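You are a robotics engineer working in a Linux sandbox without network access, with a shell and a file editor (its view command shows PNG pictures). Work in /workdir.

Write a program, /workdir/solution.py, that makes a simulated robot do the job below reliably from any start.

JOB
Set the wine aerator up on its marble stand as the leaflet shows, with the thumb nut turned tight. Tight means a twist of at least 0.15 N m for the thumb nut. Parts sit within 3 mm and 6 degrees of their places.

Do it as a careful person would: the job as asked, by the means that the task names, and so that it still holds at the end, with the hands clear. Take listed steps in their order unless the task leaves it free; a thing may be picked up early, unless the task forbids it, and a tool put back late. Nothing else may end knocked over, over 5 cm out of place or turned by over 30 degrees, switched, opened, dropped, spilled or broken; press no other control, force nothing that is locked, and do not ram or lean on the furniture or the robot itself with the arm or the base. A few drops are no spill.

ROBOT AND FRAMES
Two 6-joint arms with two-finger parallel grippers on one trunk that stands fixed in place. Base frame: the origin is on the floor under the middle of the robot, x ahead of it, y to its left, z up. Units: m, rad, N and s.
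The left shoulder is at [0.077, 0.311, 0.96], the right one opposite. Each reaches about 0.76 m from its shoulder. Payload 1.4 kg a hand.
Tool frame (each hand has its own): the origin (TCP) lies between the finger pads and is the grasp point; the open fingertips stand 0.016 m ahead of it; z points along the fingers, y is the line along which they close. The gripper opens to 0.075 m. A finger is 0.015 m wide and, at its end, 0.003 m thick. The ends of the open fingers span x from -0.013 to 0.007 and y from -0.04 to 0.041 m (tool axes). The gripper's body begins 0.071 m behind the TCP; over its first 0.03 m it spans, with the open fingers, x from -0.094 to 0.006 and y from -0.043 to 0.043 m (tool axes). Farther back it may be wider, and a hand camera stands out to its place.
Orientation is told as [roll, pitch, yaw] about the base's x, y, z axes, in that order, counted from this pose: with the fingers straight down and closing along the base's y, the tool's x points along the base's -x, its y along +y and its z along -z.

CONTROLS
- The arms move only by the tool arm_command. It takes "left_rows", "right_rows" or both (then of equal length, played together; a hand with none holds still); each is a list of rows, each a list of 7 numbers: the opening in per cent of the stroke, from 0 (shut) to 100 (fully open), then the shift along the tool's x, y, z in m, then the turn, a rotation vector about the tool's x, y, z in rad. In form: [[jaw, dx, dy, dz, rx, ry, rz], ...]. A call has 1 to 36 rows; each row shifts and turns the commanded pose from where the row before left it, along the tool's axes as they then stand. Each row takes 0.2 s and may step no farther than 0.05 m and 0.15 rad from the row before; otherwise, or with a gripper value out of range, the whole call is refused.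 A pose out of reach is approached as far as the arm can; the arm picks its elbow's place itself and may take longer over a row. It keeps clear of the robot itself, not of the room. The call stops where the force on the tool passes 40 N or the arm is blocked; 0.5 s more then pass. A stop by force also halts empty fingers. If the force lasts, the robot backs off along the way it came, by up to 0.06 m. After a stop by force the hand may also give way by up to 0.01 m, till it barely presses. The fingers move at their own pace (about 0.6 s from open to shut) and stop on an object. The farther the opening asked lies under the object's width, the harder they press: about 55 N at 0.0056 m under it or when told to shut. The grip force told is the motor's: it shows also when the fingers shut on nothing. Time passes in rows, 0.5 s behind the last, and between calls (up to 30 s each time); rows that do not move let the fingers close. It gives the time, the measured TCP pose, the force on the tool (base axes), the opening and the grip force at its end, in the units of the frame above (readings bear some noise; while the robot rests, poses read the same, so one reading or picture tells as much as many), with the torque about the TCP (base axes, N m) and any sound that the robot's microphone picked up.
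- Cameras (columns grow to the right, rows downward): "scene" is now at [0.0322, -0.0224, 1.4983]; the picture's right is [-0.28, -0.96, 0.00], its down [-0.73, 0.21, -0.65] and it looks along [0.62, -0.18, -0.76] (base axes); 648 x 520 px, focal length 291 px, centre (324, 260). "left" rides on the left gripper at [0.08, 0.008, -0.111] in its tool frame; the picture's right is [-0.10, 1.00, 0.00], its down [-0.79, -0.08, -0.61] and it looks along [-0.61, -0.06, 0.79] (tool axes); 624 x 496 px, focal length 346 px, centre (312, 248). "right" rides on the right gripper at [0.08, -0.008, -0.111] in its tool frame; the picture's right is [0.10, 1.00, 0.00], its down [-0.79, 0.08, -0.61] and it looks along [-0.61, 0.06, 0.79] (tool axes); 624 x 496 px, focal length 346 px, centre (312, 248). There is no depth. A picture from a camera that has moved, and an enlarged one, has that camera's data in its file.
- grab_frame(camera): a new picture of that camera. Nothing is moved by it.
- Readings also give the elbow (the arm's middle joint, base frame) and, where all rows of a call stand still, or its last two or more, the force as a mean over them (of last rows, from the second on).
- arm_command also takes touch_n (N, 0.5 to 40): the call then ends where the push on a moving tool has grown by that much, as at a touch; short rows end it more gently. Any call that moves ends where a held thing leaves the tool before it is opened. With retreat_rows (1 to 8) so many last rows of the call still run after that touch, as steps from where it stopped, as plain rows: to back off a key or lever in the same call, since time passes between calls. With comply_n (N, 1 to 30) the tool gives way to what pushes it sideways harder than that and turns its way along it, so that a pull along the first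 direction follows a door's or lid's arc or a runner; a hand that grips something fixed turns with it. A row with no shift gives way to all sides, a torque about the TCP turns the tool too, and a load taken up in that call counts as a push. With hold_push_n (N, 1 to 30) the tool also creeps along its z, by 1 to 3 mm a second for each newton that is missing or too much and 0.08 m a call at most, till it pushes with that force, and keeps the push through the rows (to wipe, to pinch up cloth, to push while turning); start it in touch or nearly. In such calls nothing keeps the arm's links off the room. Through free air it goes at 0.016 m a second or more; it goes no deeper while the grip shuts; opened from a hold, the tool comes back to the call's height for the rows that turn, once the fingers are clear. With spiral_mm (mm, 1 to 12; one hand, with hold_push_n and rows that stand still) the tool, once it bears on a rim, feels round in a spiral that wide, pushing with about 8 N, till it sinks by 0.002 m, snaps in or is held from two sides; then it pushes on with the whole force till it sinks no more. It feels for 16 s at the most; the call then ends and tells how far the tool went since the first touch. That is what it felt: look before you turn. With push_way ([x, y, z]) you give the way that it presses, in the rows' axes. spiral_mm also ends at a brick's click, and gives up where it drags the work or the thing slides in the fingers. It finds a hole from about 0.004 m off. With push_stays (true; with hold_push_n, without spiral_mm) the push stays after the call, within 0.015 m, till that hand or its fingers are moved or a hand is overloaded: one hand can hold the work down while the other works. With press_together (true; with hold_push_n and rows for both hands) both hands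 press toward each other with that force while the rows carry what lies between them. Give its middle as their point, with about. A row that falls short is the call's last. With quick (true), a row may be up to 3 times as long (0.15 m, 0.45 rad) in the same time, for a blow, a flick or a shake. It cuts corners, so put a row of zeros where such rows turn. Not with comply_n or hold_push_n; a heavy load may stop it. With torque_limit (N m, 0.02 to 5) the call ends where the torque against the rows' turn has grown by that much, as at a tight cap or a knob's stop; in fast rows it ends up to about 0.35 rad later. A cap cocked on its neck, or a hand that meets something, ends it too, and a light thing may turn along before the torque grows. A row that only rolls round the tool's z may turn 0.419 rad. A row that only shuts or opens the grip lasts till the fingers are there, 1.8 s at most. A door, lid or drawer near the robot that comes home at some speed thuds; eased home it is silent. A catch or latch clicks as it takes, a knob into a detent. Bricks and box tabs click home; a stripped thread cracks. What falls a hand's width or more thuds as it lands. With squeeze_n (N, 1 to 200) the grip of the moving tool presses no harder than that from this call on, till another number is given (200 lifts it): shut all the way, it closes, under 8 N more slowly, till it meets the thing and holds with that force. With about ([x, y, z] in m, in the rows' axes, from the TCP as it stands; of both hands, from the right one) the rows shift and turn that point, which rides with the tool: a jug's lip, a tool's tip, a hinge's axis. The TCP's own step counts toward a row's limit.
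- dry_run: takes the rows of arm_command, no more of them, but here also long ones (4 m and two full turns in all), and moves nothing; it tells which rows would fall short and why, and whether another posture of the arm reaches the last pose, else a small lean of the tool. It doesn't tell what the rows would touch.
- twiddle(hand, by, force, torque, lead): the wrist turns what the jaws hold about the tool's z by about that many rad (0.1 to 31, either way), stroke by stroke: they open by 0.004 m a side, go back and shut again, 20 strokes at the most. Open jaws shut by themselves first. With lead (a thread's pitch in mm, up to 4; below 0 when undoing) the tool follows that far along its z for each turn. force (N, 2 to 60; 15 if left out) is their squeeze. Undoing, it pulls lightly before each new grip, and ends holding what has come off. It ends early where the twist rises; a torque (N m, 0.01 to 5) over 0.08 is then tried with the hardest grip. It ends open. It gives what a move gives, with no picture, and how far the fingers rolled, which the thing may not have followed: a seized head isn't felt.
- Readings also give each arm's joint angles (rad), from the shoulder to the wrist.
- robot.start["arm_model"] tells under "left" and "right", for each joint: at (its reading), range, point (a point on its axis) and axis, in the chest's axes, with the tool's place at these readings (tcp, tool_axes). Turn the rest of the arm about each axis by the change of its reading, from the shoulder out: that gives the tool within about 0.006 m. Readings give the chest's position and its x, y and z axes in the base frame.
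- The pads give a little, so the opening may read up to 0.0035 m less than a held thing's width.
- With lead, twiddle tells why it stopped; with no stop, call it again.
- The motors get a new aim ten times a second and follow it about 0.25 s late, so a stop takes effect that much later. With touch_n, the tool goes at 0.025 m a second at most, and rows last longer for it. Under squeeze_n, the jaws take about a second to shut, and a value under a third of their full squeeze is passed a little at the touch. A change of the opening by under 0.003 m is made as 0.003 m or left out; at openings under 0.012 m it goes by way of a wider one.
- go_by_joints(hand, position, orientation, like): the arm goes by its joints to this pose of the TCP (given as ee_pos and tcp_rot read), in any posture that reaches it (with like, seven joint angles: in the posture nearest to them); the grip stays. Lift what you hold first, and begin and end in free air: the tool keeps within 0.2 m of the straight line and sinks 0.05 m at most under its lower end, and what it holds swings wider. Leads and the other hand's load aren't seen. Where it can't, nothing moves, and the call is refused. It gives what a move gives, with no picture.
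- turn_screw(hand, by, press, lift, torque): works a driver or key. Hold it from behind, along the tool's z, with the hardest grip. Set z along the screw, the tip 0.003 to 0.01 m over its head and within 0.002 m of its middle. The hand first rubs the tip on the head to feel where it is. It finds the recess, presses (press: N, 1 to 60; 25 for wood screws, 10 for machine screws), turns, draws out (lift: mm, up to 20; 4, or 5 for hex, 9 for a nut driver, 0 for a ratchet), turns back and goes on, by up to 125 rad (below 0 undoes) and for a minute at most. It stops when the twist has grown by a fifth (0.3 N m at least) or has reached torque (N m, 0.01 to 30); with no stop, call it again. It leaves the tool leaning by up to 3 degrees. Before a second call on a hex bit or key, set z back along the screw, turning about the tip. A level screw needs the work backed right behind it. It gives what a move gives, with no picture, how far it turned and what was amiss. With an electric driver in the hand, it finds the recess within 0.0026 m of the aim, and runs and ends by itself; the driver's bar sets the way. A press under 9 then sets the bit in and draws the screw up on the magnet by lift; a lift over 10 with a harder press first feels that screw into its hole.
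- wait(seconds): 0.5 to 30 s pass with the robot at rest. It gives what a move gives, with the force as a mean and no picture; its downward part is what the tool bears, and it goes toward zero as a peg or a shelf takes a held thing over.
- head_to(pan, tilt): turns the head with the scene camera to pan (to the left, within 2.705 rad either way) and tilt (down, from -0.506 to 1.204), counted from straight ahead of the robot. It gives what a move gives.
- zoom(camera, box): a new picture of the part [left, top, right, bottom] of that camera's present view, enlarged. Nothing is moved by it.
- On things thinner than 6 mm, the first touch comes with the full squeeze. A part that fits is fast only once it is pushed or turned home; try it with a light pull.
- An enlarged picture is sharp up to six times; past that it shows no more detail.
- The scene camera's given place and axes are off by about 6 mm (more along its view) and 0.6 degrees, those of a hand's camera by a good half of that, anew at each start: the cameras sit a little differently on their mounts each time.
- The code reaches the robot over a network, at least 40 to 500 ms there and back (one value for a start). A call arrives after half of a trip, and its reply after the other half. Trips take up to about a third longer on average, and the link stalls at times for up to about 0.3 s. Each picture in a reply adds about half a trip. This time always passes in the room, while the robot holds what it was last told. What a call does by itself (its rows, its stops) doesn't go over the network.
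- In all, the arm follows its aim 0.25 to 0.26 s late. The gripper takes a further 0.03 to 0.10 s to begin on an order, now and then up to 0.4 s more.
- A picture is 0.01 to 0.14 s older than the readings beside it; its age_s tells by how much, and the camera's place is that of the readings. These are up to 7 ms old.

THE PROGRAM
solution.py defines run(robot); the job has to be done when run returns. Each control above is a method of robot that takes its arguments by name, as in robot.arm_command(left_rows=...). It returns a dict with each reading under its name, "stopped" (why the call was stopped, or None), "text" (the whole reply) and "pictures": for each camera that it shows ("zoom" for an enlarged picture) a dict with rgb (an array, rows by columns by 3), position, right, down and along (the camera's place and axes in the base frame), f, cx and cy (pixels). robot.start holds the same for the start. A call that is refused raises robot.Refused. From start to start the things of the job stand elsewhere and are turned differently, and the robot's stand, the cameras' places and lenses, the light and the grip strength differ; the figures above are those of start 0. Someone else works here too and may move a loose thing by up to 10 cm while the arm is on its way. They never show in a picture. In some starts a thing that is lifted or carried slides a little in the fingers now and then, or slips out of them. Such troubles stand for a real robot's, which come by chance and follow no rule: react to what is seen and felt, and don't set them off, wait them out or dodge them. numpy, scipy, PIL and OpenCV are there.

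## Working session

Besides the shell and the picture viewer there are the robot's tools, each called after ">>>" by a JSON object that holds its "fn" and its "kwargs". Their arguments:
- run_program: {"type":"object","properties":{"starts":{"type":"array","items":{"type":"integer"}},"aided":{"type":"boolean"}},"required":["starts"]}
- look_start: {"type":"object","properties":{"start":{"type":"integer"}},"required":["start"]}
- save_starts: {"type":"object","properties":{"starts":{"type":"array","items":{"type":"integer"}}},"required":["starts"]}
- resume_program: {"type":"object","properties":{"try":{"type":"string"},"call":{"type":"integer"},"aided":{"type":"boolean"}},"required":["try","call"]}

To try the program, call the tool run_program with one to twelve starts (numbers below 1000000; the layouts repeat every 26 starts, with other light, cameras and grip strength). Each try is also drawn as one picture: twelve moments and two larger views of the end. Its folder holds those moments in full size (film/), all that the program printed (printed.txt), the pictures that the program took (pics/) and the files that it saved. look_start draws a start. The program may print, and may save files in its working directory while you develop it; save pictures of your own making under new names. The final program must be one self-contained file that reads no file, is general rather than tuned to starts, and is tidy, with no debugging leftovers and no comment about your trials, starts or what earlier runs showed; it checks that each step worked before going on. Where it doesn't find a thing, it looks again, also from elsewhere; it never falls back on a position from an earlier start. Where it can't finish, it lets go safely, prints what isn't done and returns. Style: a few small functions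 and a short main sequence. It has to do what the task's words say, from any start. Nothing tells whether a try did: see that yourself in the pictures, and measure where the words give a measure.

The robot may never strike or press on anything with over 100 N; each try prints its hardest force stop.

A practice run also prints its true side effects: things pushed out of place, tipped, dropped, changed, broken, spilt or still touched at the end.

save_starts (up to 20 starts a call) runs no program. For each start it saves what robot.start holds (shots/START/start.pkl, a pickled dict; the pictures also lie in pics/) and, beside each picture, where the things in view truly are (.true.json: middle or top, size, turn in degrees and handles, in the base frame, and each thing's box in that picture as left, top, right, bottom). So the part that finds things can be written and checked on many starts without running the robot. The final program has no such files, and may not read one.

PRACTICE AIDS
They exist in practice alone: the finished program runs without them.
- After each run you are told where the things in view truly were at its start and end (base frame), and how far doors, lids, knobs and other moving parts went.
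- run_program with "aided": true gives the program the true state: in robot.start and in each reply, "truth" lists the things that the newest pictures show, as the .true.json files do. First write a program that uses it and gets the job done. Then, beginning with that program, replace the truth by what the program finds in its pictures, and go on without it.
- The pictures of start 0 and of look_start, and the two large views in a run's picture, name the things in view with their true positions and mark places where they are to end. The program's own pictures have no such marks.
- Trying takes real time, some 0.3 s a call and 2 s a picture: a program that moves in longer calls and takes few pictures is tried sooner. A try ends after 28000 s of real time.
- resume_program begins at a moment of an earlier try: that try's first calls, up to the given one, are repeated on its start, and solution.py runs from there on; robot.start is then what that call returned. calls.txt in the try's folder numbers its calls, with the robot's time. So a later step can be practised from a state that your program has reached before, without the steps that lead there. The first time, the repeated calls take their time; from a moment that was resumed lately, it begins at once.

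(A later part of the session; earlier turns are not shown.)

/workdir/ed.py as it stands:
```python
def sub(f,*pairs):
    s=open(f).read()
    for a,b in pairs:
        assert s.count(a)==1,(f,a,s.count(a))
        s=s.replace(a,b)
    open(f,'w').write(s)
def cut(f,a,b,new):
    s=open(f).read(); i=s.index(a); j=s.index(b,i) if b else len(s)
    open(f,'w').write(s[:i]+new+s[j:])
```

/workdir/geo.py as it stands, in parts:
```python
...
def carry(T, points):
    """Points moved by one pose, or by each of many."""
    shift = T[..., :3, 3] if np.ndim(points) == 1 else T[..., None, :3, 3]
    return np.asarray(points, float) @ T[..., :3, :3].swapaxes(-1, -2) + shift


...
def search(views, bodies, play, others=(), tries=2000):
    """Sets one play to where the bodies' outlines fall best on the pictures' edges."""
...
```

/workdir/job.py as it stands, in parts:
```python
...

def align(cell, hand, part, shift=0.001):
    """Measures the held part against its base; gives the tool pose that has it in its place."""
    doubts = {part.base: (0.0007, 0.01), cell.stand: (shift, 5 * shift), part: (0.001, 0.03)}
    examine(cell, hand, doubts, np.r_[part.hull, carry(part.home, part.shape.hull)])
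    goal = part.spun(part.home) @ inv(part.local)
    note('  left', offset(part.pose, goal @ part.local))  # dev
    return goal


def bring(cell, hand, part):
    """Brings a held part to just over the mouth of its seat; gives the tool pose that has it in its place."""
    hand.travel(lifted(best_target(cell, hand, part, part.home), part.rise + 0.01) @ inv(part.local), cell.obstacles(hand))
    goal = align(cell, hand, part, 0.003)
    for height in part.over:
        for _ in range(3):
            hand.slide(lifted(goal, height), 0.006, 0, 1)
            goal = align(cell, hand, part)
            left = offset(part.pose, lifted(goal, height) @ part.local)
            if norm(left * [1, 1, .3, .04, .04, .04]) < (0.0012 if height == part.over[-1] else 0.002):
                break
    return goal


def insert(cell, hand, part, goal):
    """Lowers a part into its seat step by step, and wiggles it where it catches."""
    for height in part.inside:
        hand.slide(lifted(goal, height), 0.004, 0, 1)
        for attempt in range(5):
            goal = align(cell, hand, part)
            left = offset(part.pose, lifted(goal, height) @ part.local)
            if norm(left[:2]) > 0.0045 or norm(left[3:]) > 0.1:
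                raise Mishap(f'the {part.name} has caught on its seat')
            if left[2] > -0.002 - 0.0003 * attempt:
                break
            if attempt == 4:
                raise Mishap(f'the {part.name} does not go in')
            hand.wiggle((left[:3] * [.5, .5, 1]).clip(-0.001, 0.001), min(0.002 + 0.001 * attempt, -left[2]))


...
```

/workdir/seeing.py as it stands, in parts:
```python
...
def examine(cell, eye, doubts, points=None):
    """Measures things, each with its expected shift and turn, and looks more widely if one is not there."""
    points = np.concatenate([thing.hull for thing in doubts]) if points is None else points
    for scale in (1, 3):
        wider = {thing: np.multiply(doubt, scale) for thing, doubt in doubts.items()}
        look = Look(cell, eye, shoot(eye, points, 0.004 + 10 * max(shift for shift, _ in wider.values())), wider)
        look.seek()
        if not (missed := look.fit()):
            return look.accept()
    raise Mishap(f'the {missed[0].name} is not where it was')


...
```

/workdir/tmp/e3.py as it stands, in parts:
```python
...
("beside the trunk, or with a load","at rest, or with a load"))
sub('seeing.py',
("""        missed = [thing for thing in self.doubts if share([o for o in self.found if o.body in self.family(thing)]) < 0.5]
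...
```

View /workdir/tmp/m.png

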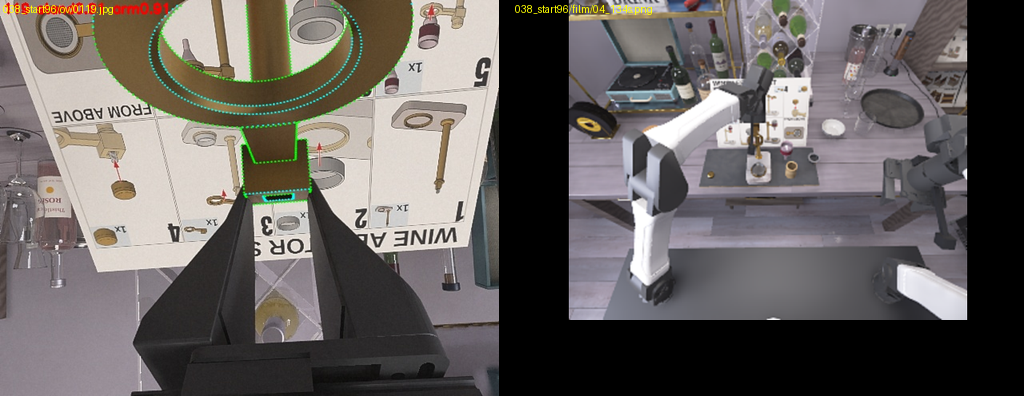

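```bash
cd /workdir && python - <<'E'
from ed import sub
sub('job.py',('''def align(cell, hand, part, shift=0.001):
    """Measures the held part against its base; gives the tool pose that has it in its place."""
    doubts = {part.base: (0.0007, 0.01), cell.stand: (shift, 5 * shift), part: (0.001, 0.03)}
    examine(cell, hand, doubts, np.r_[part.hull, carry(part.home, part.shape.hull)])
''','''def align(cell, hand, part, near=True):
    """Measures the held part against the stand, and from near by its base; gives the tool pose that has it in place."""
    doubts = {part.base: ((.001, .001, 0), (0, 0, .01)), cell.stand: (0.001, 0.005)} if near else {cell.stand: (0.003, 0.015)}
    examine(cell, hand, {**doubts, part: (0.001, 0.03)}, np.r_[part.hull, carry(part.home, part.shape.hull)])
'''),
('''    goal = align(cell, hand, part, 0.003)
''','''    goal = align(cell, hand, part, near=False)
'''),
('''        for attempt in range(5):
            goal = align''','''        for attempt in range(6):
            goal = align'''),
('''            if left[2] > -0.002 - 0.0003 * attempt:
                break
            if attempt == 4:''','''            if left[2] > -0.002 - 0.00025 * attempt * (height == part.inside[-1]):
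                break
            if attempt == 5:'''))
sub('seeing.py',('''0.004 + 10 * max(shift for shift, _ in wider.values())''','''0.004 + 10 * max(shift.max() for shift, _ in wider.values())'''))
E
grep -n "def insert" -A18 job.py; python - <<'E'
import glob,re,collections
# how many looks each insertion took, by part, in the recent dev runs
D=collections.defaultdict(list)
for f in glob.glob('/workdir/runs/03[58]_start*/trace.txt'):
    part=None;z=[]
    for l in open(f):
        m=re.search(r'plan (.*) (left|right)',l)
        if m: part=m[1]; z=[]
        m=re.search(r'  left \[\s*(\S+)\s+(\S+)\s+(\S+?)\s*\]',l)
        if m: z.append(round(-float(m[3])))
        if re.search(r'  seat ',l) and z: D[part].append(z[1:]); z=[]
for k in ('ring arm','sieve','thumb nut'): print(k,*sorted(D[k],key=len)[-5:],sep='\n  ')
E
```

```text
163:def insert(cell, hand, part, goal):
164-    """Lowers a part into its seat step by step, and wiggles it where it catches."""
165-    for height in part.inside:
166-        hand.slide(lifted(goal, height), 0.004, 0, 1)
167-        for attempt in range(6):
168-            goal = align(cell, hand, part)
169-            left = offset(part.pose, lifted(goal, height) @ part.local)
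170-            if norm(left[:2]) > 0.0045 or norm(left[3:]) > 0.1:
171-                raise Mishap(f'the {part.name} has caught on its seat')
172-            if left[2] > -0.002 - 0.00025 * attempt * (height == part.inside[-1]):
173-                break
174-            if attempt == 5:
175-                raise Mishap(f'the {part.name} does not go in')
176-            hand.wiggle((left[:3] * [.5, .5, 1]).clip(-0.001, 0.001), min(0.002 + 0.001 * attempt, -left[2]))
177-
178-
179-def release(hand, parent=None):
180-    part, hand.load = hand.load, None
181-    part.put(part.pose, parent)
ring arm
  [33, 36, 24, 22, 17, 14, 0]
  [36, 19, 24, 22, 17, 12, 0]
  [32, 35, 22, 22, 23, 14, 1]
  [36, 19, 24, 18, 9, 3, 1]
  [29, 34, 25, 19, 18, 18, 16, 16]
sieve
  [12, 18, 17, 9, 0]
  [14, 19, 16, 6, 5, 0]
  [12, 18, 19, 11, 8, 4, 2]
  [17, 15, 18, 11, 9, 3, 2]
  [17, 17, 20, 7, 3, 3, 0]
thumb nut
  [11, 14, 15, 7]
  [12, 12, 16, 7]
  [12, 15, 15, 8]
  [10, 15, 15, 10, 7]
  [12, 13, 10, 10, 7]
```

```bash
cd /workdir && ls && cat stub.py && cat build.py
```

```text
__pycache__
arms.py
build.py
cell.py
dev.py
doc.txt
drops.sh
droptest.py
dry.py
ed.py
emu.py
geo.py
harness.py
held.py
ins.py
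job.py
kin.py
lay.py
lint.py
logs.py
mis.sh
mont.py
nut.py
nut2.py
nut3.py
nut4.py
old
parts.py
pics
plot.py
res.py
resid.py
resume.json
runs
seeing.py
shots
slides.py
slips.py
solution.py
start0
strokes.py
stub.py
t10.py
t3.py
t4.py
t5.py
t6.py
t7.py
t8.py
t9.py
tmp
tr.sh
upg.py
viz.py
wall.py
import sys; sys.path.insert(0,'/workdir')
import job, harness, traceback
def run(robot):
    robot=harness.Rec(robot); harness.install(job,robot)
    try: job.run(robot)
    except Exception: harness.note(traceback.format_exc()); print(traceback.format_exc()[-300:])
"""dev: concatenates the modules to the single file"""
import re,sys
DOC=open('doc.txt').read()
TITLES={'geo':None,'parts':None,'arms':'arms','seeing':'cameras','cell':'the parts and the work place','job':None}
out=[]
for m,title in TITLES.items():
    lines=[l for l in open(m+'.py').read().splitlines() if not l.endswith('# dev') and not re.match(r'from (geo|parts|arms|seeing|cell) import \*',l)]
    text='\n'.join(lines).strip('\n')
    if title: text='# '+'-'*64+' '+title+'\n\n'+text
    out.append(text)
s=DOC+'\n'+'\n\n\n'.join(out)+'\n'
s=re.sub(r'\n{4,}','\n\n\n',s)
open(sys.argv[1] if len(sys.argv)>1 else 'solution.py','w').write(s)
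print(len(s.splitlines()),'lines')
```

```bash
cd /workdir && cat job.py
```

```text
from cell import *

TWIST, PITCH = 0.32, 0.00125


# ---------------------------------------------------------------- choosing grasps

def blindness(cell, hand, part, poses):
    """The share of the camera's lines of sight to a part that other things cut off, at and before tool poses."""
    starts = np.outer([-.3, 0, .3], (0, part.width, 0))[:, None, None]
    eyes = hand.mount[:3, 3] - np.outer([0, 0.055], UP)
    sight = carry(poses, (starts + (eyes[:, None] - starts) * np.linspace(.2, .9, 8)[:, None]).reshape(-1, 3))
    free = np.min([thing.distance(sight) for thing in cell.seen[1:] if thing is not part], 0)
    return np.exp(-free.reshape(-1, 6, 8).min(2) / 0.006).mean(1)


def rate(cell, hand, part, poses, rise):
    """The cost of gripping or releasing at tool poses: by room, view, nearness to a miss, posture and reach."""
    ways = np.array([poses, backed(poses, .02), backed(poses), lifted(poses, rise / 2), lifted(poses, rise + .01)])
    q, obstacles = hand.joints(ways), cell.obstacles(hand, part, cell.other(hand))
    slack, cost = hand.arm.slack(q).min(0), np.full(poses.shape[:-2], np.inf)
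    near = slack > 0.04
    gaps = hand.clearances(q[:, near], part.opening, obstacles)
    cost[near] = np.where(gaps.min((0, 1)) > 0.0005, np.exp(-gaps / 0.007).max(1).sum(0), np.inf)
    cost[near] += 1.5 * blindness(cell, hand, part, poses[near]) ** 2
    cost += sum(np.exp(-norm((poses - miss) * [2, 2, 2, 10], axis=(-2, -1)) ** 2) for miss in hand.misses)
    cost += (0.68 + poses[..., 2, 2]).clip(0) + 0.1 * abs(q[0, ..., 4] - np.pi / 2) + 0.1 * abs(q[0, ..., 5])
    return cost + np.exp(-slack / 0.15)


def rate_grasps(cell, hand, part, pose):
    """The cost of each of a part's grasps when it is at a pose."""
    return rate(cell, hand, part, pose @ part.grasps, part.rise)


def at_best_turn(part, cost):
    """The cost of grasps when a round part is free to turn about its axis."""
    return cost.min(0) if part.round else cost


def rate_at_home(cell, hand, part):
    """The cost of each grasp for seating a part; the camera has to be under the fingers and to face the seat."""
    seat = carry(inv(part.grasps @ hand.mount), -0.025 * UP)
    blind = (part.grasps[..., 2, 0] > 0) | (seat[..., 1] < -0.9 * seat[..., 2])
    return at_best_turn(part, rate_grasps(cell, hand, part, part.home)) + np.where(blind, np.inf, 0)


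def free_spots(cell, part):
    """Poses in which a part could be set down on the board, clear of the other things; the aerator stands in its holder."""
    spots = frame(RNG.uniform([-.22, -.07, 0], [.22, .06, 0], (4000, 3))) @ spin(RNG.uniform(0, 2 * np.pi, 4000))
    spots = spots @ RNG.choice(part.rests[part is cell.aerator:], 4000)
    spots = cell.board.pose @ spots[(abs(carry(spots, part.shape.hull)[..., :2]) < [.247, .097]).all((1, 2))]
    room = [thing.distance(carry(spots, part.shape.hull)).min(1) for thing in cell.seen[1:] if thing is not part]
    spots = spots[np.min(room, 0) > 0.02][:60]
    return np.r_[lifted(cell.holder.pose, [0.003]), spots] if part is cell.aerator else spots


def plan(cell, part):
    """The best hand and grasp for taking a part to its place, and the spot for a new grasp on the way if it needs one."""
    takes = {hand: rate_grasps(cell, hand, part, part.pose) for hand in cell.hands}
    gives = {hand: rate_at_home(cell, hand, part) for hand in cell.hands}
    options = [(takes[hand] + gives[hand], hand, None) for hand in cell.hands]
    if min(cost.min() for cost, *_ in options) > 5:
        for spot in free_spots(cell, part):
            there = {hand: rate_grasps(cell, hand, part, spot) for hand in cell.hands}
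            onward = min((there[hand] + gives[hand]).min() for hand in cell.hands)
            options += [(takes[hand] + at_best_turn(part, there[hand]) + onward, hand, spot) for hand in cell.hands]
    cost, hand, spot = min(options, key=lambda option: option[0].min())
    if not np.isfinite(cost.min()):
        raise Mishap(f'the {part.name} cannot be gripped where it lies')
    note('plan', part.name, hand.side, cost.min(), np.unravel_index(cost.argmin(), cost.shape), spot is not None)  # dev
    return hand, part.grasps.reshape(-1, 4, 4)[cost.argmin()], spot


def best_target(cell, hand, part, targets):
    """Of some poses, each turned about its axis if the held part is round, the one at which it is best set down."""
    targets = (targets[..., None, :, :] @ spin(YAWS if part.round else YAWS[:1])).reshape(-1, 4, 4)
    cost = rate(cell, hand, part, targets @ inv(part.local), part.rise) - 3 * targets[:, 2, 2]
    if not np.isfinite(cost).any():
        raise Mishap(f'the {part.name} does not lie well in the hand')
    return targets[cost.argmin()]


def stroke_of(cell, hand):
    """The grasps on the seated nut along the longest clockwise stroke that a hand can make."""
    post = cell.nut.home
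    facing = angle(UP, post[:3, 0], post[:3, 3] - hand.arm.points[0])
    kinds = grasps(facing + np.radians(np.arange(70, -71, -5)), np.radians([33, 40, 47, 54]), [0.0176])
    fine = (rate(cell, hand, cell.nut, post @ kinds, 0.01) < 2.5) & (hand.arm.slack(hand.joints(post @ kinds)) > 0.2)
    runs = [run for k in range(kinds.shape[1])
            for run in np.split(kinds[:, k], 1 + np.flatnonzero(np.diff(fine[:, k])))[int(~fine[0, k])::2]]
    return max(runs, key=len, default=[])


# ---------------------------------------------------------------- handling

def approach(cell, hand, part, grasp):
    """Takes a hand, with open fingers, to a little way before a grasp."""
    hand.open_to(part.opening if hand.calibrated else 0.075)
    go_to(cell, hand, backed(part.pose @ grasp))
    hand.open_to(part.opening)


def measure(cell, hand, part, shift, twist):
    """Measures a loose or held part with a hand's camera, and with more care if it leans or has moved."""
    with suppress(Mishap):
        if examine(cell, hand, {part: (shift, twist)}).covered or part is hand.load or likelihood(part.pose) > 0.96:
            return
    study(cell, hand, part)
    examine(cell, hand, {part: (0.002, 0.03)})


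def pick(cell, part):
    """Takes a part up; gives the hand, and the spot for a new grasp if it needs one."""
    if part.local is None:
        raise Mishap(f'the {part.name} is not to be seen')
    hand, grasp, spot = plan(cell, part)
    for _ in range(3):
        approach(cell, hand, part, grasp)
        measure(cell, hand, part, 0.007, 0.15)
        near = norm(offset(hand.pose, backed(part.pose @ grasp)) * np.repeat([30, 3], 3)) < 1
        if near and rate(cell, hand, part, part.pose @ grasp[None], part.rise)[0] < 5:
            break
        hand, grasp, spot = plan(cell, part)
    for length in (0.04, 0.012):
        hand.slide(backed(part.pose @ grasp, length), within=0.002)
        examine(cell, hand, {part: (0.0015, 0.03)})
    hand.slide(part.pose @ grasp, 0.006, 0.001)
    hand.grip(0, squeeze_n=part.squeeze)
    note('gripped', hand.gap)  # dev
    if abs(hand.gap - part.width) > 0.005:
        hand.grip(part.opening)
        raise Mishap(f'the fingers missed the {part.name}')
    part.put(part.pose, hand)
    hand.load, hand.strikes = part, 0
    hand.slide(lifted(hand.pose, part.rise), tries=1)
    return hand, spot


def align(cell, hand, part, near=True):
    """Measures the held part against the stand, and from near by its base; gives the tool pose that has it in place."""
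    doubts = {part.base: ((.001, .001, 0), (0, 0, .01)), cell.stand: (0.001, 0.005)} if near else {cell.stand: (0.003, 0.015)}
    examine(cell, hand, {**doubts, part: (0.001, 0.03)}, np.r_[part.hull, carry(part.home, part.shape.hull)])
    goal = part.spun(part.home) @ inv(part.local)
    note('  left', offset(part.pose, goal @ part.local))  # dev
    return goal


def bring(cell, hand, part):
    """Brings a held part to just over the mouth of its seat; gives the tool pose that has it in its place."""
    hand.travel(lifted(best_target(cell, hand, part, part.home), part.rise + 0.01) @ inv(part.local), cell.obstacles(hand))
    goal = align(cell, hand, part, near=False)
    for height in part.over:
        for _ in range(3):
            hand.slide(lifted(goal, height), 0.006, 0, 1)
            goal = align(cell, hand, part)
            left = offset(part.pose, lifted(goal, height) @ part.local)
            if norm(left * [1, 1, .3, .04, .04, .04]) < (0.0012 if height == part.over[-1] else 0.002):
                break
    return goal


def insert(cell, hand, part, goal):
    """Lowers a part into its seat step by step, and wiggles it where it catches."""
    for height in part.inside:
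        hand.slide(lifted(goal, height), 0.004, 0, 1)
        for attempt in range(6):
            goal = align(cell, hand, part)
            left = offset(part.pose, lifted(goal, height) @ part.local)
            if norm(left[:2]) > 0.0045 or norm(left[3:]) > 0.1:
                raise Mishap(f'the {part.name} has caught on its seat')
            if left[2] > -0.002 - 0.00025 * attempt * (height == part.inside[-1]):
                break
            if attempt == 5:
                raise Mishap(f'the {part.name} does not go in')
            hand.wiggle((left[:3] * [.5, .5, 1]).clip(-0.001, 0.001), min(0.002 + 0.001 * attempt, -left[2]))


def release(hand, parent=None):
    part, hand.load = hand.load, None
    part.put(part.pose, parent)
    hand.grip(part.opening)
    hand.slide(backed(hand.pose), tries=1)


def set_down(cell, hand, spots):
    """Sets the held part down at the best of some spots."""
    part = hand.load
    target = best_target(cell, hand, part, spots)
    hand.travel(lifted(target, part.rise) @ inv(part.local), cell.obstacles(hand))
    for height in (0.4 * part.rise, 0):
        with suppress(Mishap):
            examine(cell, hand, {part: (0.001, 0.03)})
        hand.slide(lifted(part.spun(target), height) @ inv(part.local), 0.005, 0.002)
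    release(hand)


def mount(cell, part):
    """Takes a part to its place; sets it down instead if it needs a new grasp or this one has failed twice."""
    hand, spot = (part.parent, None) if part.parent in cell.hands else pick(cell, part)
    if hand.strikes > 1:
        return set_down(cell, hand, free_spots(cell, part))
    measure(cell, hand, part, 0.002, 0.05)
    if spot is not None:
        return set_down(cell, hand, spot)
    insert(cell, hand, part, bring(cell, hand, part))
    release(hand, part.base)
    examine(cell, hand, {cell.stand: (0.001, 0.005), part: (0.002, 0.03)}, part.hull)
    check_seat(part)
    for hand in cell.hands:
        hand.misses.clear()


def watch_nut(cell, hand, shift=0.001):
    """Measures the nut on its stud; gives the way that it has yet to go."""
    examine(cell, hand, {cell.stand: (shift, 5 * shift), cell.ring_arm: (0.0002, 0.01), cell.nut: (0.001, 0.005)},
            cell.nut.hull)
    return check_seat(cell.nut)


def turn_nut(cell, hand, stroke, step, twist):
    """Turns the nut along a stroke, pressing it down till its thread holds; tells whether it stood up to the twist."""
    for run_up in stroke[2], stroke[4]:
        hand.follow(hand.joints(cell.nut.pose @ run_up[None]), 0.025)
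    hand.grip(0, squeeze_n=200)
    sink = PITCH * np.arange(1, len(stroke) - 4) / 36 + (0 if cell.threaded else 0.004)
    stopped = hand.follow(hand.joints(lifted(cell.nut.pose @ stroke[5:], -sink)), step, torque_limit=twist)
    hand.grip(cell.nut.width + 0.012)
    return 'torque' in (stopped or '')


def tighten(cell):
    """Runs the nut down in quick strokes, and then turns it slowly till it has twice stood up to the full twist."""
    nut = cell.nut
    hand, stroke = max(((hand, stroke_of(cell, hand)) for hand in cell.hands), key=lambda option: len(option[1]))
    if len(stroke) < 10:
        raise Mishap('the thumb nut is out of reach')
    approach(cell, hand, nut, stroke[0])
    watch_nut(cell, hand, 0.003)
    hand.slide(backed(nut.pose @ stroke[0], 0.015))
    first, stops = watch_nut(cell, hand), 0
    note('stroke', hand.side, len(stroke), stroke[0])  # dev
    hand.slide(nut.pose @ stroke[0], 0.006)
    for _ in range(900 // (len(stroke) - 5)):
        firm = turn_nut(cell, hand, stroke[:14], 0.007, TWIST) if stops else turn_nut(cell, hand, stroke, 0.025, 0.25)
        height = watch_nut(cell, hand)
        cell.threaded |= height < min(first, nut.thread) - 0.0015
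        stops = stops + 1 if firm and height < 0.001 else 0
        if stops == 3:
            cell.tight, cell.ring_arm.local = True, cell.ring_arm.place
            return hand.slide(backed(hand.pose), tries=1)
        reached = np.argmin(norm(rotvec(inv(hand.pose) @ nut.pose @ stroke), axis=1))
        if why := hand.follow(hand.joints(nut.pose @ stroke[reached::-1]), 0.033):
            raise Mishap(why)
        watch_nut(cell, hand)
    raise Mishap('the thumb nut does not get tight')


def withdraw(cell, hand):
    """Takes a hand clear of the work after a mishap, with what it still holds, and notes where it was bound."""
    part, hand.strikes = hand.load, hand.strikes + 1
    hand.misses.append(hand.aim)
    hand.command(np.eye(4)[None])
    if part and abs(hand.gap - part.width) > 0.008:
        part.parent = part.local = hand.load = None
    if hand.load:
        off = offset(part.home, part.pose)
        if norm(off[:2]) < 0.02 and off[2] < part.rise:
            hand.slide(lifted(hand.pose, part.rise - off[2]), 0.006)
    elif norm(offset(hand.pose, hand.rest)) > 0.1:
        if hand.jaw == 0:
            hand.grip(hand.gap + 0.015)
        for goal in (backed(hand.pose, 0.04), lifted(backed(hand.pose, 0.04), 0.04)):
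            if hand.arm.slack(hand.joints(goal)) > 0:
                hand.slide(goal, tries=1)


# ---------------------------------------------------------------- the job

def undone(cell):
    """The steps that are left, in the leaflet's order."""
    steps = [(f'place the {part.name}', not part.mounted, partial(mount, cell, part)) for part in cell.parts]
    steps.insert(3, ('tighten the thumb nut', not cell.tight, partial(tighten, cell)))
    return [(words, step) for words, left, step in steps if left]


def advance(cell):
    """Checks the work and does the next step; tells whether it has found the job done."""
    take_stock(cell)
    checkpoint(cell)  # dev
    for _, step in (steps := undone(cell))[:1]:
        step()
    return not steps


def let_go(cell):
    """Sets down what a hand still holds, and takes both hands clear."""
    for hand in cell.hands:
        if hand.load:
            set_down(cell, hand, free_spots(cell, hand.load))
    park(cell)
    return True


def attempt(cell, action):
    """Gives what an action gives, or takes the hands clear if it fails."""
    try:
        return action(cell)
    except (Mishap, cell.head.robot.Refused, np.linalg.LinAlgError) as mishap:
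        print('A step failed:', mishap)
        note('MISHAP', mishap)  # dev
        for hand in cell.hands:
            with suppress(Mishap):
                withdraw(cell, hand)


def run(robot):
    cell = Cell(robot)
    for _ in range(30):
        if attempt(cell, advance):
            return
        if cell.setbacks >= 10:
            break
    any(attempt(cell, let_go) for _ in range(3))
    print('Not done:', ', '.join(words for words, _ in undone(cell)) or 'the last check')


def checkpoint(cell): pass  # dev
```

```bash
cd /workdir && cat cell.py && cat mis.sh drops.sh tr.sh && diff old/v37/seeing.py seeing.py; diff old/v37/job.py job.py
```

```text
from seeing import *

TABLE_HEIGHT = 0.77
PAD = np.array([-0.002, 0, 0.006])
YAWS, TILTS = np.radians(np.arange(0, 360, 15)), np.radians([15, 25, 33, 40, 47, 54, 62])
FLAT_TILTS = np.radians([72, 85, 100, -85, -70, -55, -40])
ALL_ROUND = spin(np.radians(np.arange(0, 360, 8)))


def lifted(pose, height):
    return frame(np.multiply.outer(height, UP)) @ pose


def backed(pose, length=0.055):
    return pose @ frame(np.multiply.outer(-length, UP))


def grasps(yaws, tilts, heights):
    """Tool poses with the pads on the z axis, by yaw and by kind."""
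    yaw, tilt, height = (grid.reshape(len(yaws), -1) for grid in np.meshgrid(yaws, tilts, heights, indexing='ij'))
    return lifted(frame(R=pointing(yaw, tilt)) @ frame(-PAD), height)


class Part(Thing):
    """A part with its place on a base, the heights at which it halts over and in its seat, its grips, and the tilt at
    which it rests if it can lie on its side (mm, N and degrees)."""

    ROCKS = True

    def __init__(self, name, shape, base, place, over, inside, width, heights, squeeze=30, side=None):
        super().__init__(name, shape)
        self.base, self.place = base, frame(np.divide(place, 1000))
        self.over, self.inside = np.divide(over, 1000), np.divide(inside, 1000)
        self.width, self.opening, self.squeeze = width / 1000, min(width + 22, 75) / 1000, squeeze
        self.round, self.rise, self.thread = shape is not RING_ARM, max(self.over[0] + 0.011, 0.03), self.inside[-1]
        self.least = 0.5 if self.round else 0.62
        tilts = np.r_[TILTS, FLAT_TILTS] if side else TILTS
        self.grasps = grasps(YAWS if self.round else YAWS[::6], tilts, np.divide(heights, 1000))
        self.rests = [shape.resting(np.radians(tilt)) for tilt in ((0, side) if side else (0,))]

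    @property
    def home(self):
        return self.base.pose @ self.place

    @property
    def mounted(self):
        return self.parent is self.base

    def play(self, shift, twist):
        if isinstance(self.parent, Hand):
            tool = self.parent.pose
            return Play(tool[:3, 3], shift * np.array([1, .5, 1]), twist * np.array([.3, 1, .3]), tool[:3, :3])
        if self.mounted:
            return Play(self.pose[:3, 3], shift * np.array([.3, .3, 1]), twist)
        return Play(self.middle, shift * np.array([1, 1, .5]), twist)

    def attitudes(self):
        if not self.round:
            return ALL_ROUND @ self.rests[0]
        leaning = spin(YAWS[::4]) @ about(self.shape.middle, (0, 0.45, 0))
        return [np.eye(4), *leaning, *(turned @ lying for lying in self.rests[1:] for turned in ALL_ROUND)]

    def spun(self, pose):
        """A pose, turned about the part's axis to come nearest to its present one if it is round."""
        return pose @ spin(angle(UP, np.eye(3)[0], (inv(pose) @ self.pose)[:3, 0])) if self.round else pose


def block(name, x, y, z, parent=None, turned=np.eye(4)):
    """A box to keep out of, by its bounds in mm."""
    shape = Shape(sweep([(0, 0), (0, 1)], half=(1, 1), sides=4))
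    shape.blocks = np.array([[0, np.ptp(x) / 2, np.ptp(y) / 2, 0, *z]]) / 1000
    return Thing(name, shape, parent, turned @ frame((np.mean(x) / 1000, np.mean(y) / 1000, 0)))


class Cell:
    """The robot's head and hands, and all that is known of the things on the table."""

    def __init__(self, robot):
        self.head, self.hands = Head(robot), [Hand(robot, side) for side in ('left', 'right')]
        self.board, self.stand, self.holder = Thing('board', BOARD), Thing('stand', STAND), Thing('holder', HOLDER)
        self.cup = Part('drip cup', CUP, self.stand, (25, 0, 20), [9], [0], 57, [20.3])
        self.ring_arm = Part('ring arm', RING_ARM, self.stand, (-50, 0, 190), [35, 23], [13, 0], 26, [16.2, 23.2], 50)
        self.nut = Part('thumb nut', NUT, self.stand, (-50, 0, 210), [15], [7], 28, [16.7, 19.7], side=82)
        self.aerator = Part('aerator', AERATOR, self.ring_arm, (75, 0, -52), [64, 24], [11, 0], 52.6, [78.7], side=71)
        self.sieve = Part('sieve', SIEVE, self.aerator, (0, 0, 86), [18], [8, 0], 53, [28.2])
        self.parts = [self.cup, self.ring_arm, self.nut, self.aerator, self.sieve]
        self.threaded = self.tight = False
        self.room = [block('table', (-900, 900), (-900, 900), (-500, -9), self.board),
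                     block('leaflet', (-900, 900), (0, 900), (-100, 600), self.board,
                           frame((0, 0.105, -0.009), turn((-0.62, 0, 0)))),
                     block('shelf', (-900, 900), (280, 900), (0, 1200), self.board),
                     block('trunk', (-300, 165), (-430, 430), (0, 855)),
                     *(block('shoulder', (-50, 110), (y - 75, y + 75), (0, 985)) for y in (-311, 311))]

    @property
    def seen(self):
        return [thing for thing in (self.board, self.stand, self.holder, *self.parts) if thing.local is not None]

    @property
    def missing(self):
        return [part for part in self.parts if part.local is None]

    @property
    def last(self):
        return next((part for part in self.parts[::-1] if part.mounted), None)

    @property
    def next(self):
        return next((part for part in self.parts if not part.mounted), None)

    @property
    def setbacks(self):
        return len(self.hands[0].misses)

    def other(self, hand):
        return self.hands[hand is self.hands[0]]

    def obstacles(self, hand, *but):
        return [thing for thing in (*self.seen, *self.room, self.other(hand))
                if thing is not hand.load and thing not in but]


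# ---------------------------------------------------------------- finding things

def waiting_pose(cell, hand):
    """Where a hand is out of the head's view of the work: at rest, or with a load over the board's end."""
    if not hand.load:
        return hand.rest
    ends = cell.board.pose @ frame([(x, 0, 0.12) for x in (-0.27, 0.27)])
    poses = ends[np.argmin(norm(ends[:, :3, 3] - hand.rest[:3, 3], axis=1))] @ spin(YAWS) @ inv(hand.load.local)
    q = hand.joints(poses)
    room = hand.clearances(q, hand.gap, cell.obstacles(hand), True).min(0).clip(None, 0.03)
    return poses[np.argmax(100 * room + 10 * hand.arm.slack(q).clip(None, 0.3) - abs(q[:, 4] - np.pi / 2))]


def park(cell):
    for hand in cell.hands:
        if norm(offset(hand.pose, goal := waiting_pose(cell, hand))) > 0.1:
            unknown = [block('work', (380, 900), (-900, 900), (0, 1050)), cell.other(hand)]
            hand.travel(goal, unknown if cell.board.local is None else cell.obstacles(hand))


def vantages(cell, hand, point):
    """The free poses, from the easiest on, in which a hand's camera looks down on a point."""
    poses = frame(point + 0.19 * UP, pointing(YAWS, np.radians(30)))
    poses[:, :2, 3] -= 0.17 * unit(poses[:, :2, 2])
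    q = hand.joints(poses)
    room, slack = hand.clearances(q, hand.gap, cell.obstacles(hand)).min(0), hand.arm.slack(q)
    order = np.argsort(abs(q[:, 4] - np.pi / 2) - 20 * room.clip(None, 0.05) - 5 * slack.clip(None, 0.2))
    return [poses[k] for k in order if room[k] > 0.015 and slack[k] > 0.02]


def calibrate(cell, hand):
    """Shows the stand to a hand's camera, to learn how the arm and the camera differ from what they tell."""
    for pose in vantages(cell, hand, cell.stand.pose[:3, 3])[:3]:
        hand.travel(pose, cell.obstacles(hand))
        view = shoot(hand)
        look = Look(cell, hand, view, {cell.stand: Look.STILL})
        look.seek()
        look.fit()
        mount, fingers = Play(view.guess[:3, 3], (.0015, .0015, .004), .004, view.guess[:3, :3]), look.grippers[hand][:2]
        view.plays.append(mount)
        search([view], fingers, mount, look.scene)
        if not look.fit(*fingers):
            hand.mount, hand.calibrated = inv(hand.pose) @ mount.motion() @ view.guess, True
            return look.accept()
    raise Mishap('the hand camera does not see the stand')


def go_to(cell, hand, pose):
    """Takes a hand to a pose at the work, with the other hand out of its way."""
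    if norm(offset(cell.other(hand).pose, cell.other(hand).rest)) > 0.1:
        park(cell)
    if not hand.calibrated:
        calibrate(cell, hand)
    hand.travel(pose, cell.obstacles(hand))


def region(spot, half, height):
    return carry(spot, [(x * half[0], y * half[1], z) for x in (-1, 1) for y in (-1, 1) for z in (0, height)])


def find_stand(cell):
    """Searches the table for the stand: straight ahead, and then to either side."""
    for pan in (0., -0.6, 0.6):
        cell.head.aim(pan, 0.95)
        spot = spin(pan) @ frame((0.47, 0, TABLE_HEIGHT))
        view = shoot(cell.head, region(spot, (.25, .35), .03))
        seen, pose = best_fit(cell.stand, sightings(view, STAND, ALL_ROUND, spot, (.22, .3)), [])
        note('found stand', seen, pose)  # dev
        if seen > 0.5:
            cell.stand.put(pose)
            return examine(cell, cell.head, {cell.stand: (0.003, 0.03)})
    raise Mishap('the stand is not to be seen')


def survey(cell):
    """Finds the stand and the board under it, and sets the head's camera by them."""
    find_stand(cell)
    spot, yaws = frame(cell.stand.pose[:3, 3]), spin(np.radians(np.arange(-180, 0, 2)))
    view = shoot(cell.head, region(spot, (.25, .3), 0))
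    seen, pose = best_fit(cell.board, sightings(view, BOARD, yaws, spot, (.15, .15)), [cell.stand])
    note('found board', seen, pose)  # dev
    if seen < 0.5:
        raise Mishap('the board is not to be seen')
    cell.board.put(pose)
    cell.holder.put(pose @ HOLDER_ON_BOARD, cell.board)
    examine(cell, cell.head, {cell.board: (0.003, 0.01), cell.stand: (0.003, 0.02)})
    cell.head.unsure = 0


def in_the_open(cell, part, view, found):
    """Those sightings of a part in a view that lie neither in nor wholly behind another thing."""
    poses, others = np.array([pose for *_, pose in found]), [other for other in cell.seen if other is not cell.board]
    solid = [other for other in others if (part, other) != (cell.aerator, cell.holder)]
    inside = np.min([other.distance(carry(poses, part.shape.middle)) for other in solid], 0) < 0.002
    points = carry(poses, part.shape.points[::len(part.shape.points) // 12])
    behind = hidden(view, points.reshape(-1, 3), others).reshape(len(poses), -1).mean(1) > 0.7
    return [f for f, covered in zip(found, inside | behind) if not covered]


def find_parts(cell, eye, spots, half, sure):
    """Searches round some spots, in enlarged pictures, for the missing parts, and takes the surest finds first."""
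    views = [shoot(eye, region(spot, np.add(half, (.035, .01)), .04)) for spot in spots if cell.missing]
    found = {part: {view: sightings(view, part.shape, part.attitudes(), spot, half) for view, spot in zip(views, spots)}
             for part in cell.missing}
    while cell.missing:
        fits = {part: best_fit(part, [f for item in found[part].items() for f in in_the_open(cell, part, *item)], cell.seen)
                for part in cell.missing}
        surest = max(fits, key=lambda part: (fits[part][0] > sure) * fits[part][0] * part.shape.span)
        note('found', surest.name, *fits[surest])  # dev
        if fits[surest][0] <= sure:
            return
        surest.put(fits[surest][1])


def scout(cell):
    """Searches the board with the hands' cameras for what the head does not see."""
    for x, hand in product((0.17, -0.17, 0), cell.hands):
        spot = cell.board.pose @ frame((x, 0, 0))
        for pose in RNG.permutation(vantages(cell, hand, spot[:3, 3])[:9])[:2]:
            if cell.missing:
                go_to(cell, hand, pose)
                with suppress(Mishap):
                    examine(cell, hand, {cell.board: Look.STILL})
                find_parts(cell, hand, [spot], (.1, .11), 0.7)


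def check_seat(part):
    """Makes sure that a part, as just measured, sits in its place; gives the height at which it stands over it."""
    off = offset(part.spun(part.home), part.pose)
    note('  seat', part.name, off)  # dev
    seated = norm(off[:2]) < 0.003 and -0.004 < off[2] < part.thread + 0.004 and norm(off[3:]) < 0.1
    part.put(part.pose, part.base if seated else None)
    if not seated:
        raise Mishap(f'the {part.name} does not sit in its place')
    height = np.clip(off[2], 0, 1.3 * part.thread)
    part.local = lifted(part.place, height) if part.round else frame(part.place[:3, 3], part.local[:3, :3])
    return height


def review(cell, part):
    """Measures a loose part, or the one last placed, anew from the head, and forgets it if it is not there."""
    try:
        examine(cell, cell.head, {part: (0.003, 0.03)})
    except Mishap:
        part.parent = part.local = None
        return
    if part in (cell.last, cell.next):
        with suppress(Mishap):
            check_seat(part)


def take_stock(cell):
    """Checks from the head where everything is, and searches for what has gone or has twice been hard to take."""
    park(cell)
    if cell.board.local is None:
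        survey(cell)
    try:
        examine(cell, cell.head, {cell.stand: (0.003, 0.03)})
    except Mishap:
        find_stand(cell)
    if any(hand.load for hand in cell.hands):
        return
    afresh = cell.setbacks % 3 == 2
    for part in cell.seen[3:]:
        if afresh and part is cell.next and part.middle[2] < cell.stand.middle[2]:
            part.local = None
        elif part.parent is None or part is cell.last and not (part is cell.nut and cell.threaded):
            review(cell, part)
    on_table = [cell.board.pose @ frame((x, -0.03, 0)) for x in (-.285, -.095, .095, .285)]
    for spots, half in (on_table, (.1, .15)), ([lifted(cell.stand.pose, 0.02)], (.08, .052)):
        find_parts(cell, cell.head, spots, half, 0.7 if afresh else 0.57)
    if (part := cell.next) in cell.missing:
        part.put(part.home, part.base)
        review(cell, part)
    scout(cell)
#!/bin/bash
# mis.sh run: mishaps, escalations and stops of each start
for d in /workdir/runs/$1_start*; do echo "== $(basename $d)"; grep "MISHAP\|MISSED\|stopped\|Traceback\|Error" $d/trace.txt | sed 's/sway.*deg//; s/move \(left\|right\).*gap/gap/; s/  */ /g' | cut -c1-${2:-130}; done
#!/bin/bash
# drops.sh run: the true motion at every drop or stop
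for d in /workdir/runs/$1_start*; do grep -B3 "move.*\(left the tool\|passed its limit\|blocked\)" $d/trace.txt | grep "TRUE\|stopped" | sed "s/^/$(basename $d | cut -c10-) /; s/  */ /g; s/ d \[.*deg F/ F/; s/; the commanded.*//; s/(the readings.*//" | cut -c1-150; done
#!/bin/bash
# tr.sh run_start from to [m]: compact trace between two call numbers (m = with moves)
f=$(ls -d /workdir/runs/$1)/trace.txt
awk -v a=$2 -v b=$3 '{n=substr($1,2)+0; if(n>=a&&n<=b) print}' $f | { if [ "$4" = m ]; then cat; else grep -v "      move"; fi; } | grep -v "CHECKPOINT\| real " | sed 's/ sway \[0. 0. 0.\]mm \[0. 0. 0.\]deg//; s/  */ /g; s/\[ /[/g; s/ \]/]/g; s/ [0-9]*s\]/]/' | cut -c1-170
89c89
<         look = Look(cell, eye, shoot(eye, points, 0.004 + 10 * max(shift for shift, _ in wider.values())), wider)
---
>         look = Look(cell, eye, shoot(eye, points, 0.004 + 10 * max(shift.max() for shift, _ in wider.values())), wider)
140,143c140,143
< def align(cell, hand, part, shift=0.001):
<     """Measures the held part against its base; gives the tool pose that has it in its place."""
<     doubts = {part.base: (0.0007, 0.01), cell.stand: (shift, 5 * shift), part: (0.001, 0.03)}
<     examine(cell, hand, doubts, np.r_[part.hull, carry(part.home, part.shape.hull)])
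---
> def align(cell, hand, part, near=True):
>     """Measures the held part against the stand, and from near by its base; gives the tool pose that has it in place."""
>     doubts = {part.base: ((.001, .001, 0), (0, 0, .01)), cell.stand: (0.001, 0.005)} if near else {cell.stand: (0.003, 0.015)}
>     examine(cell, hand, {**doubts, part: (0.001, 0.03)}, np.r_[part.hull, carry(part.home, part.shape.hull)])
152c152
<     goal = align(cell, hand, part, 0.003)
---
>     goal = align(cell, hand, part, near=False)
167c167
<         for attempt in range(5):
---
>         for attempt in range(6):
172c172
<             if left[2] > -0.002 - 0.0003 * attempt:
---
>             if left[2] > -0.002 - 0.00025 * attempt * (height == part.inside[-1]):
174c174
<             if attempt == 4:
---
>             if attempt == 5:
```

```bash
cd /workdir && cp stub.py solution.py
```

```text
(no output)
```

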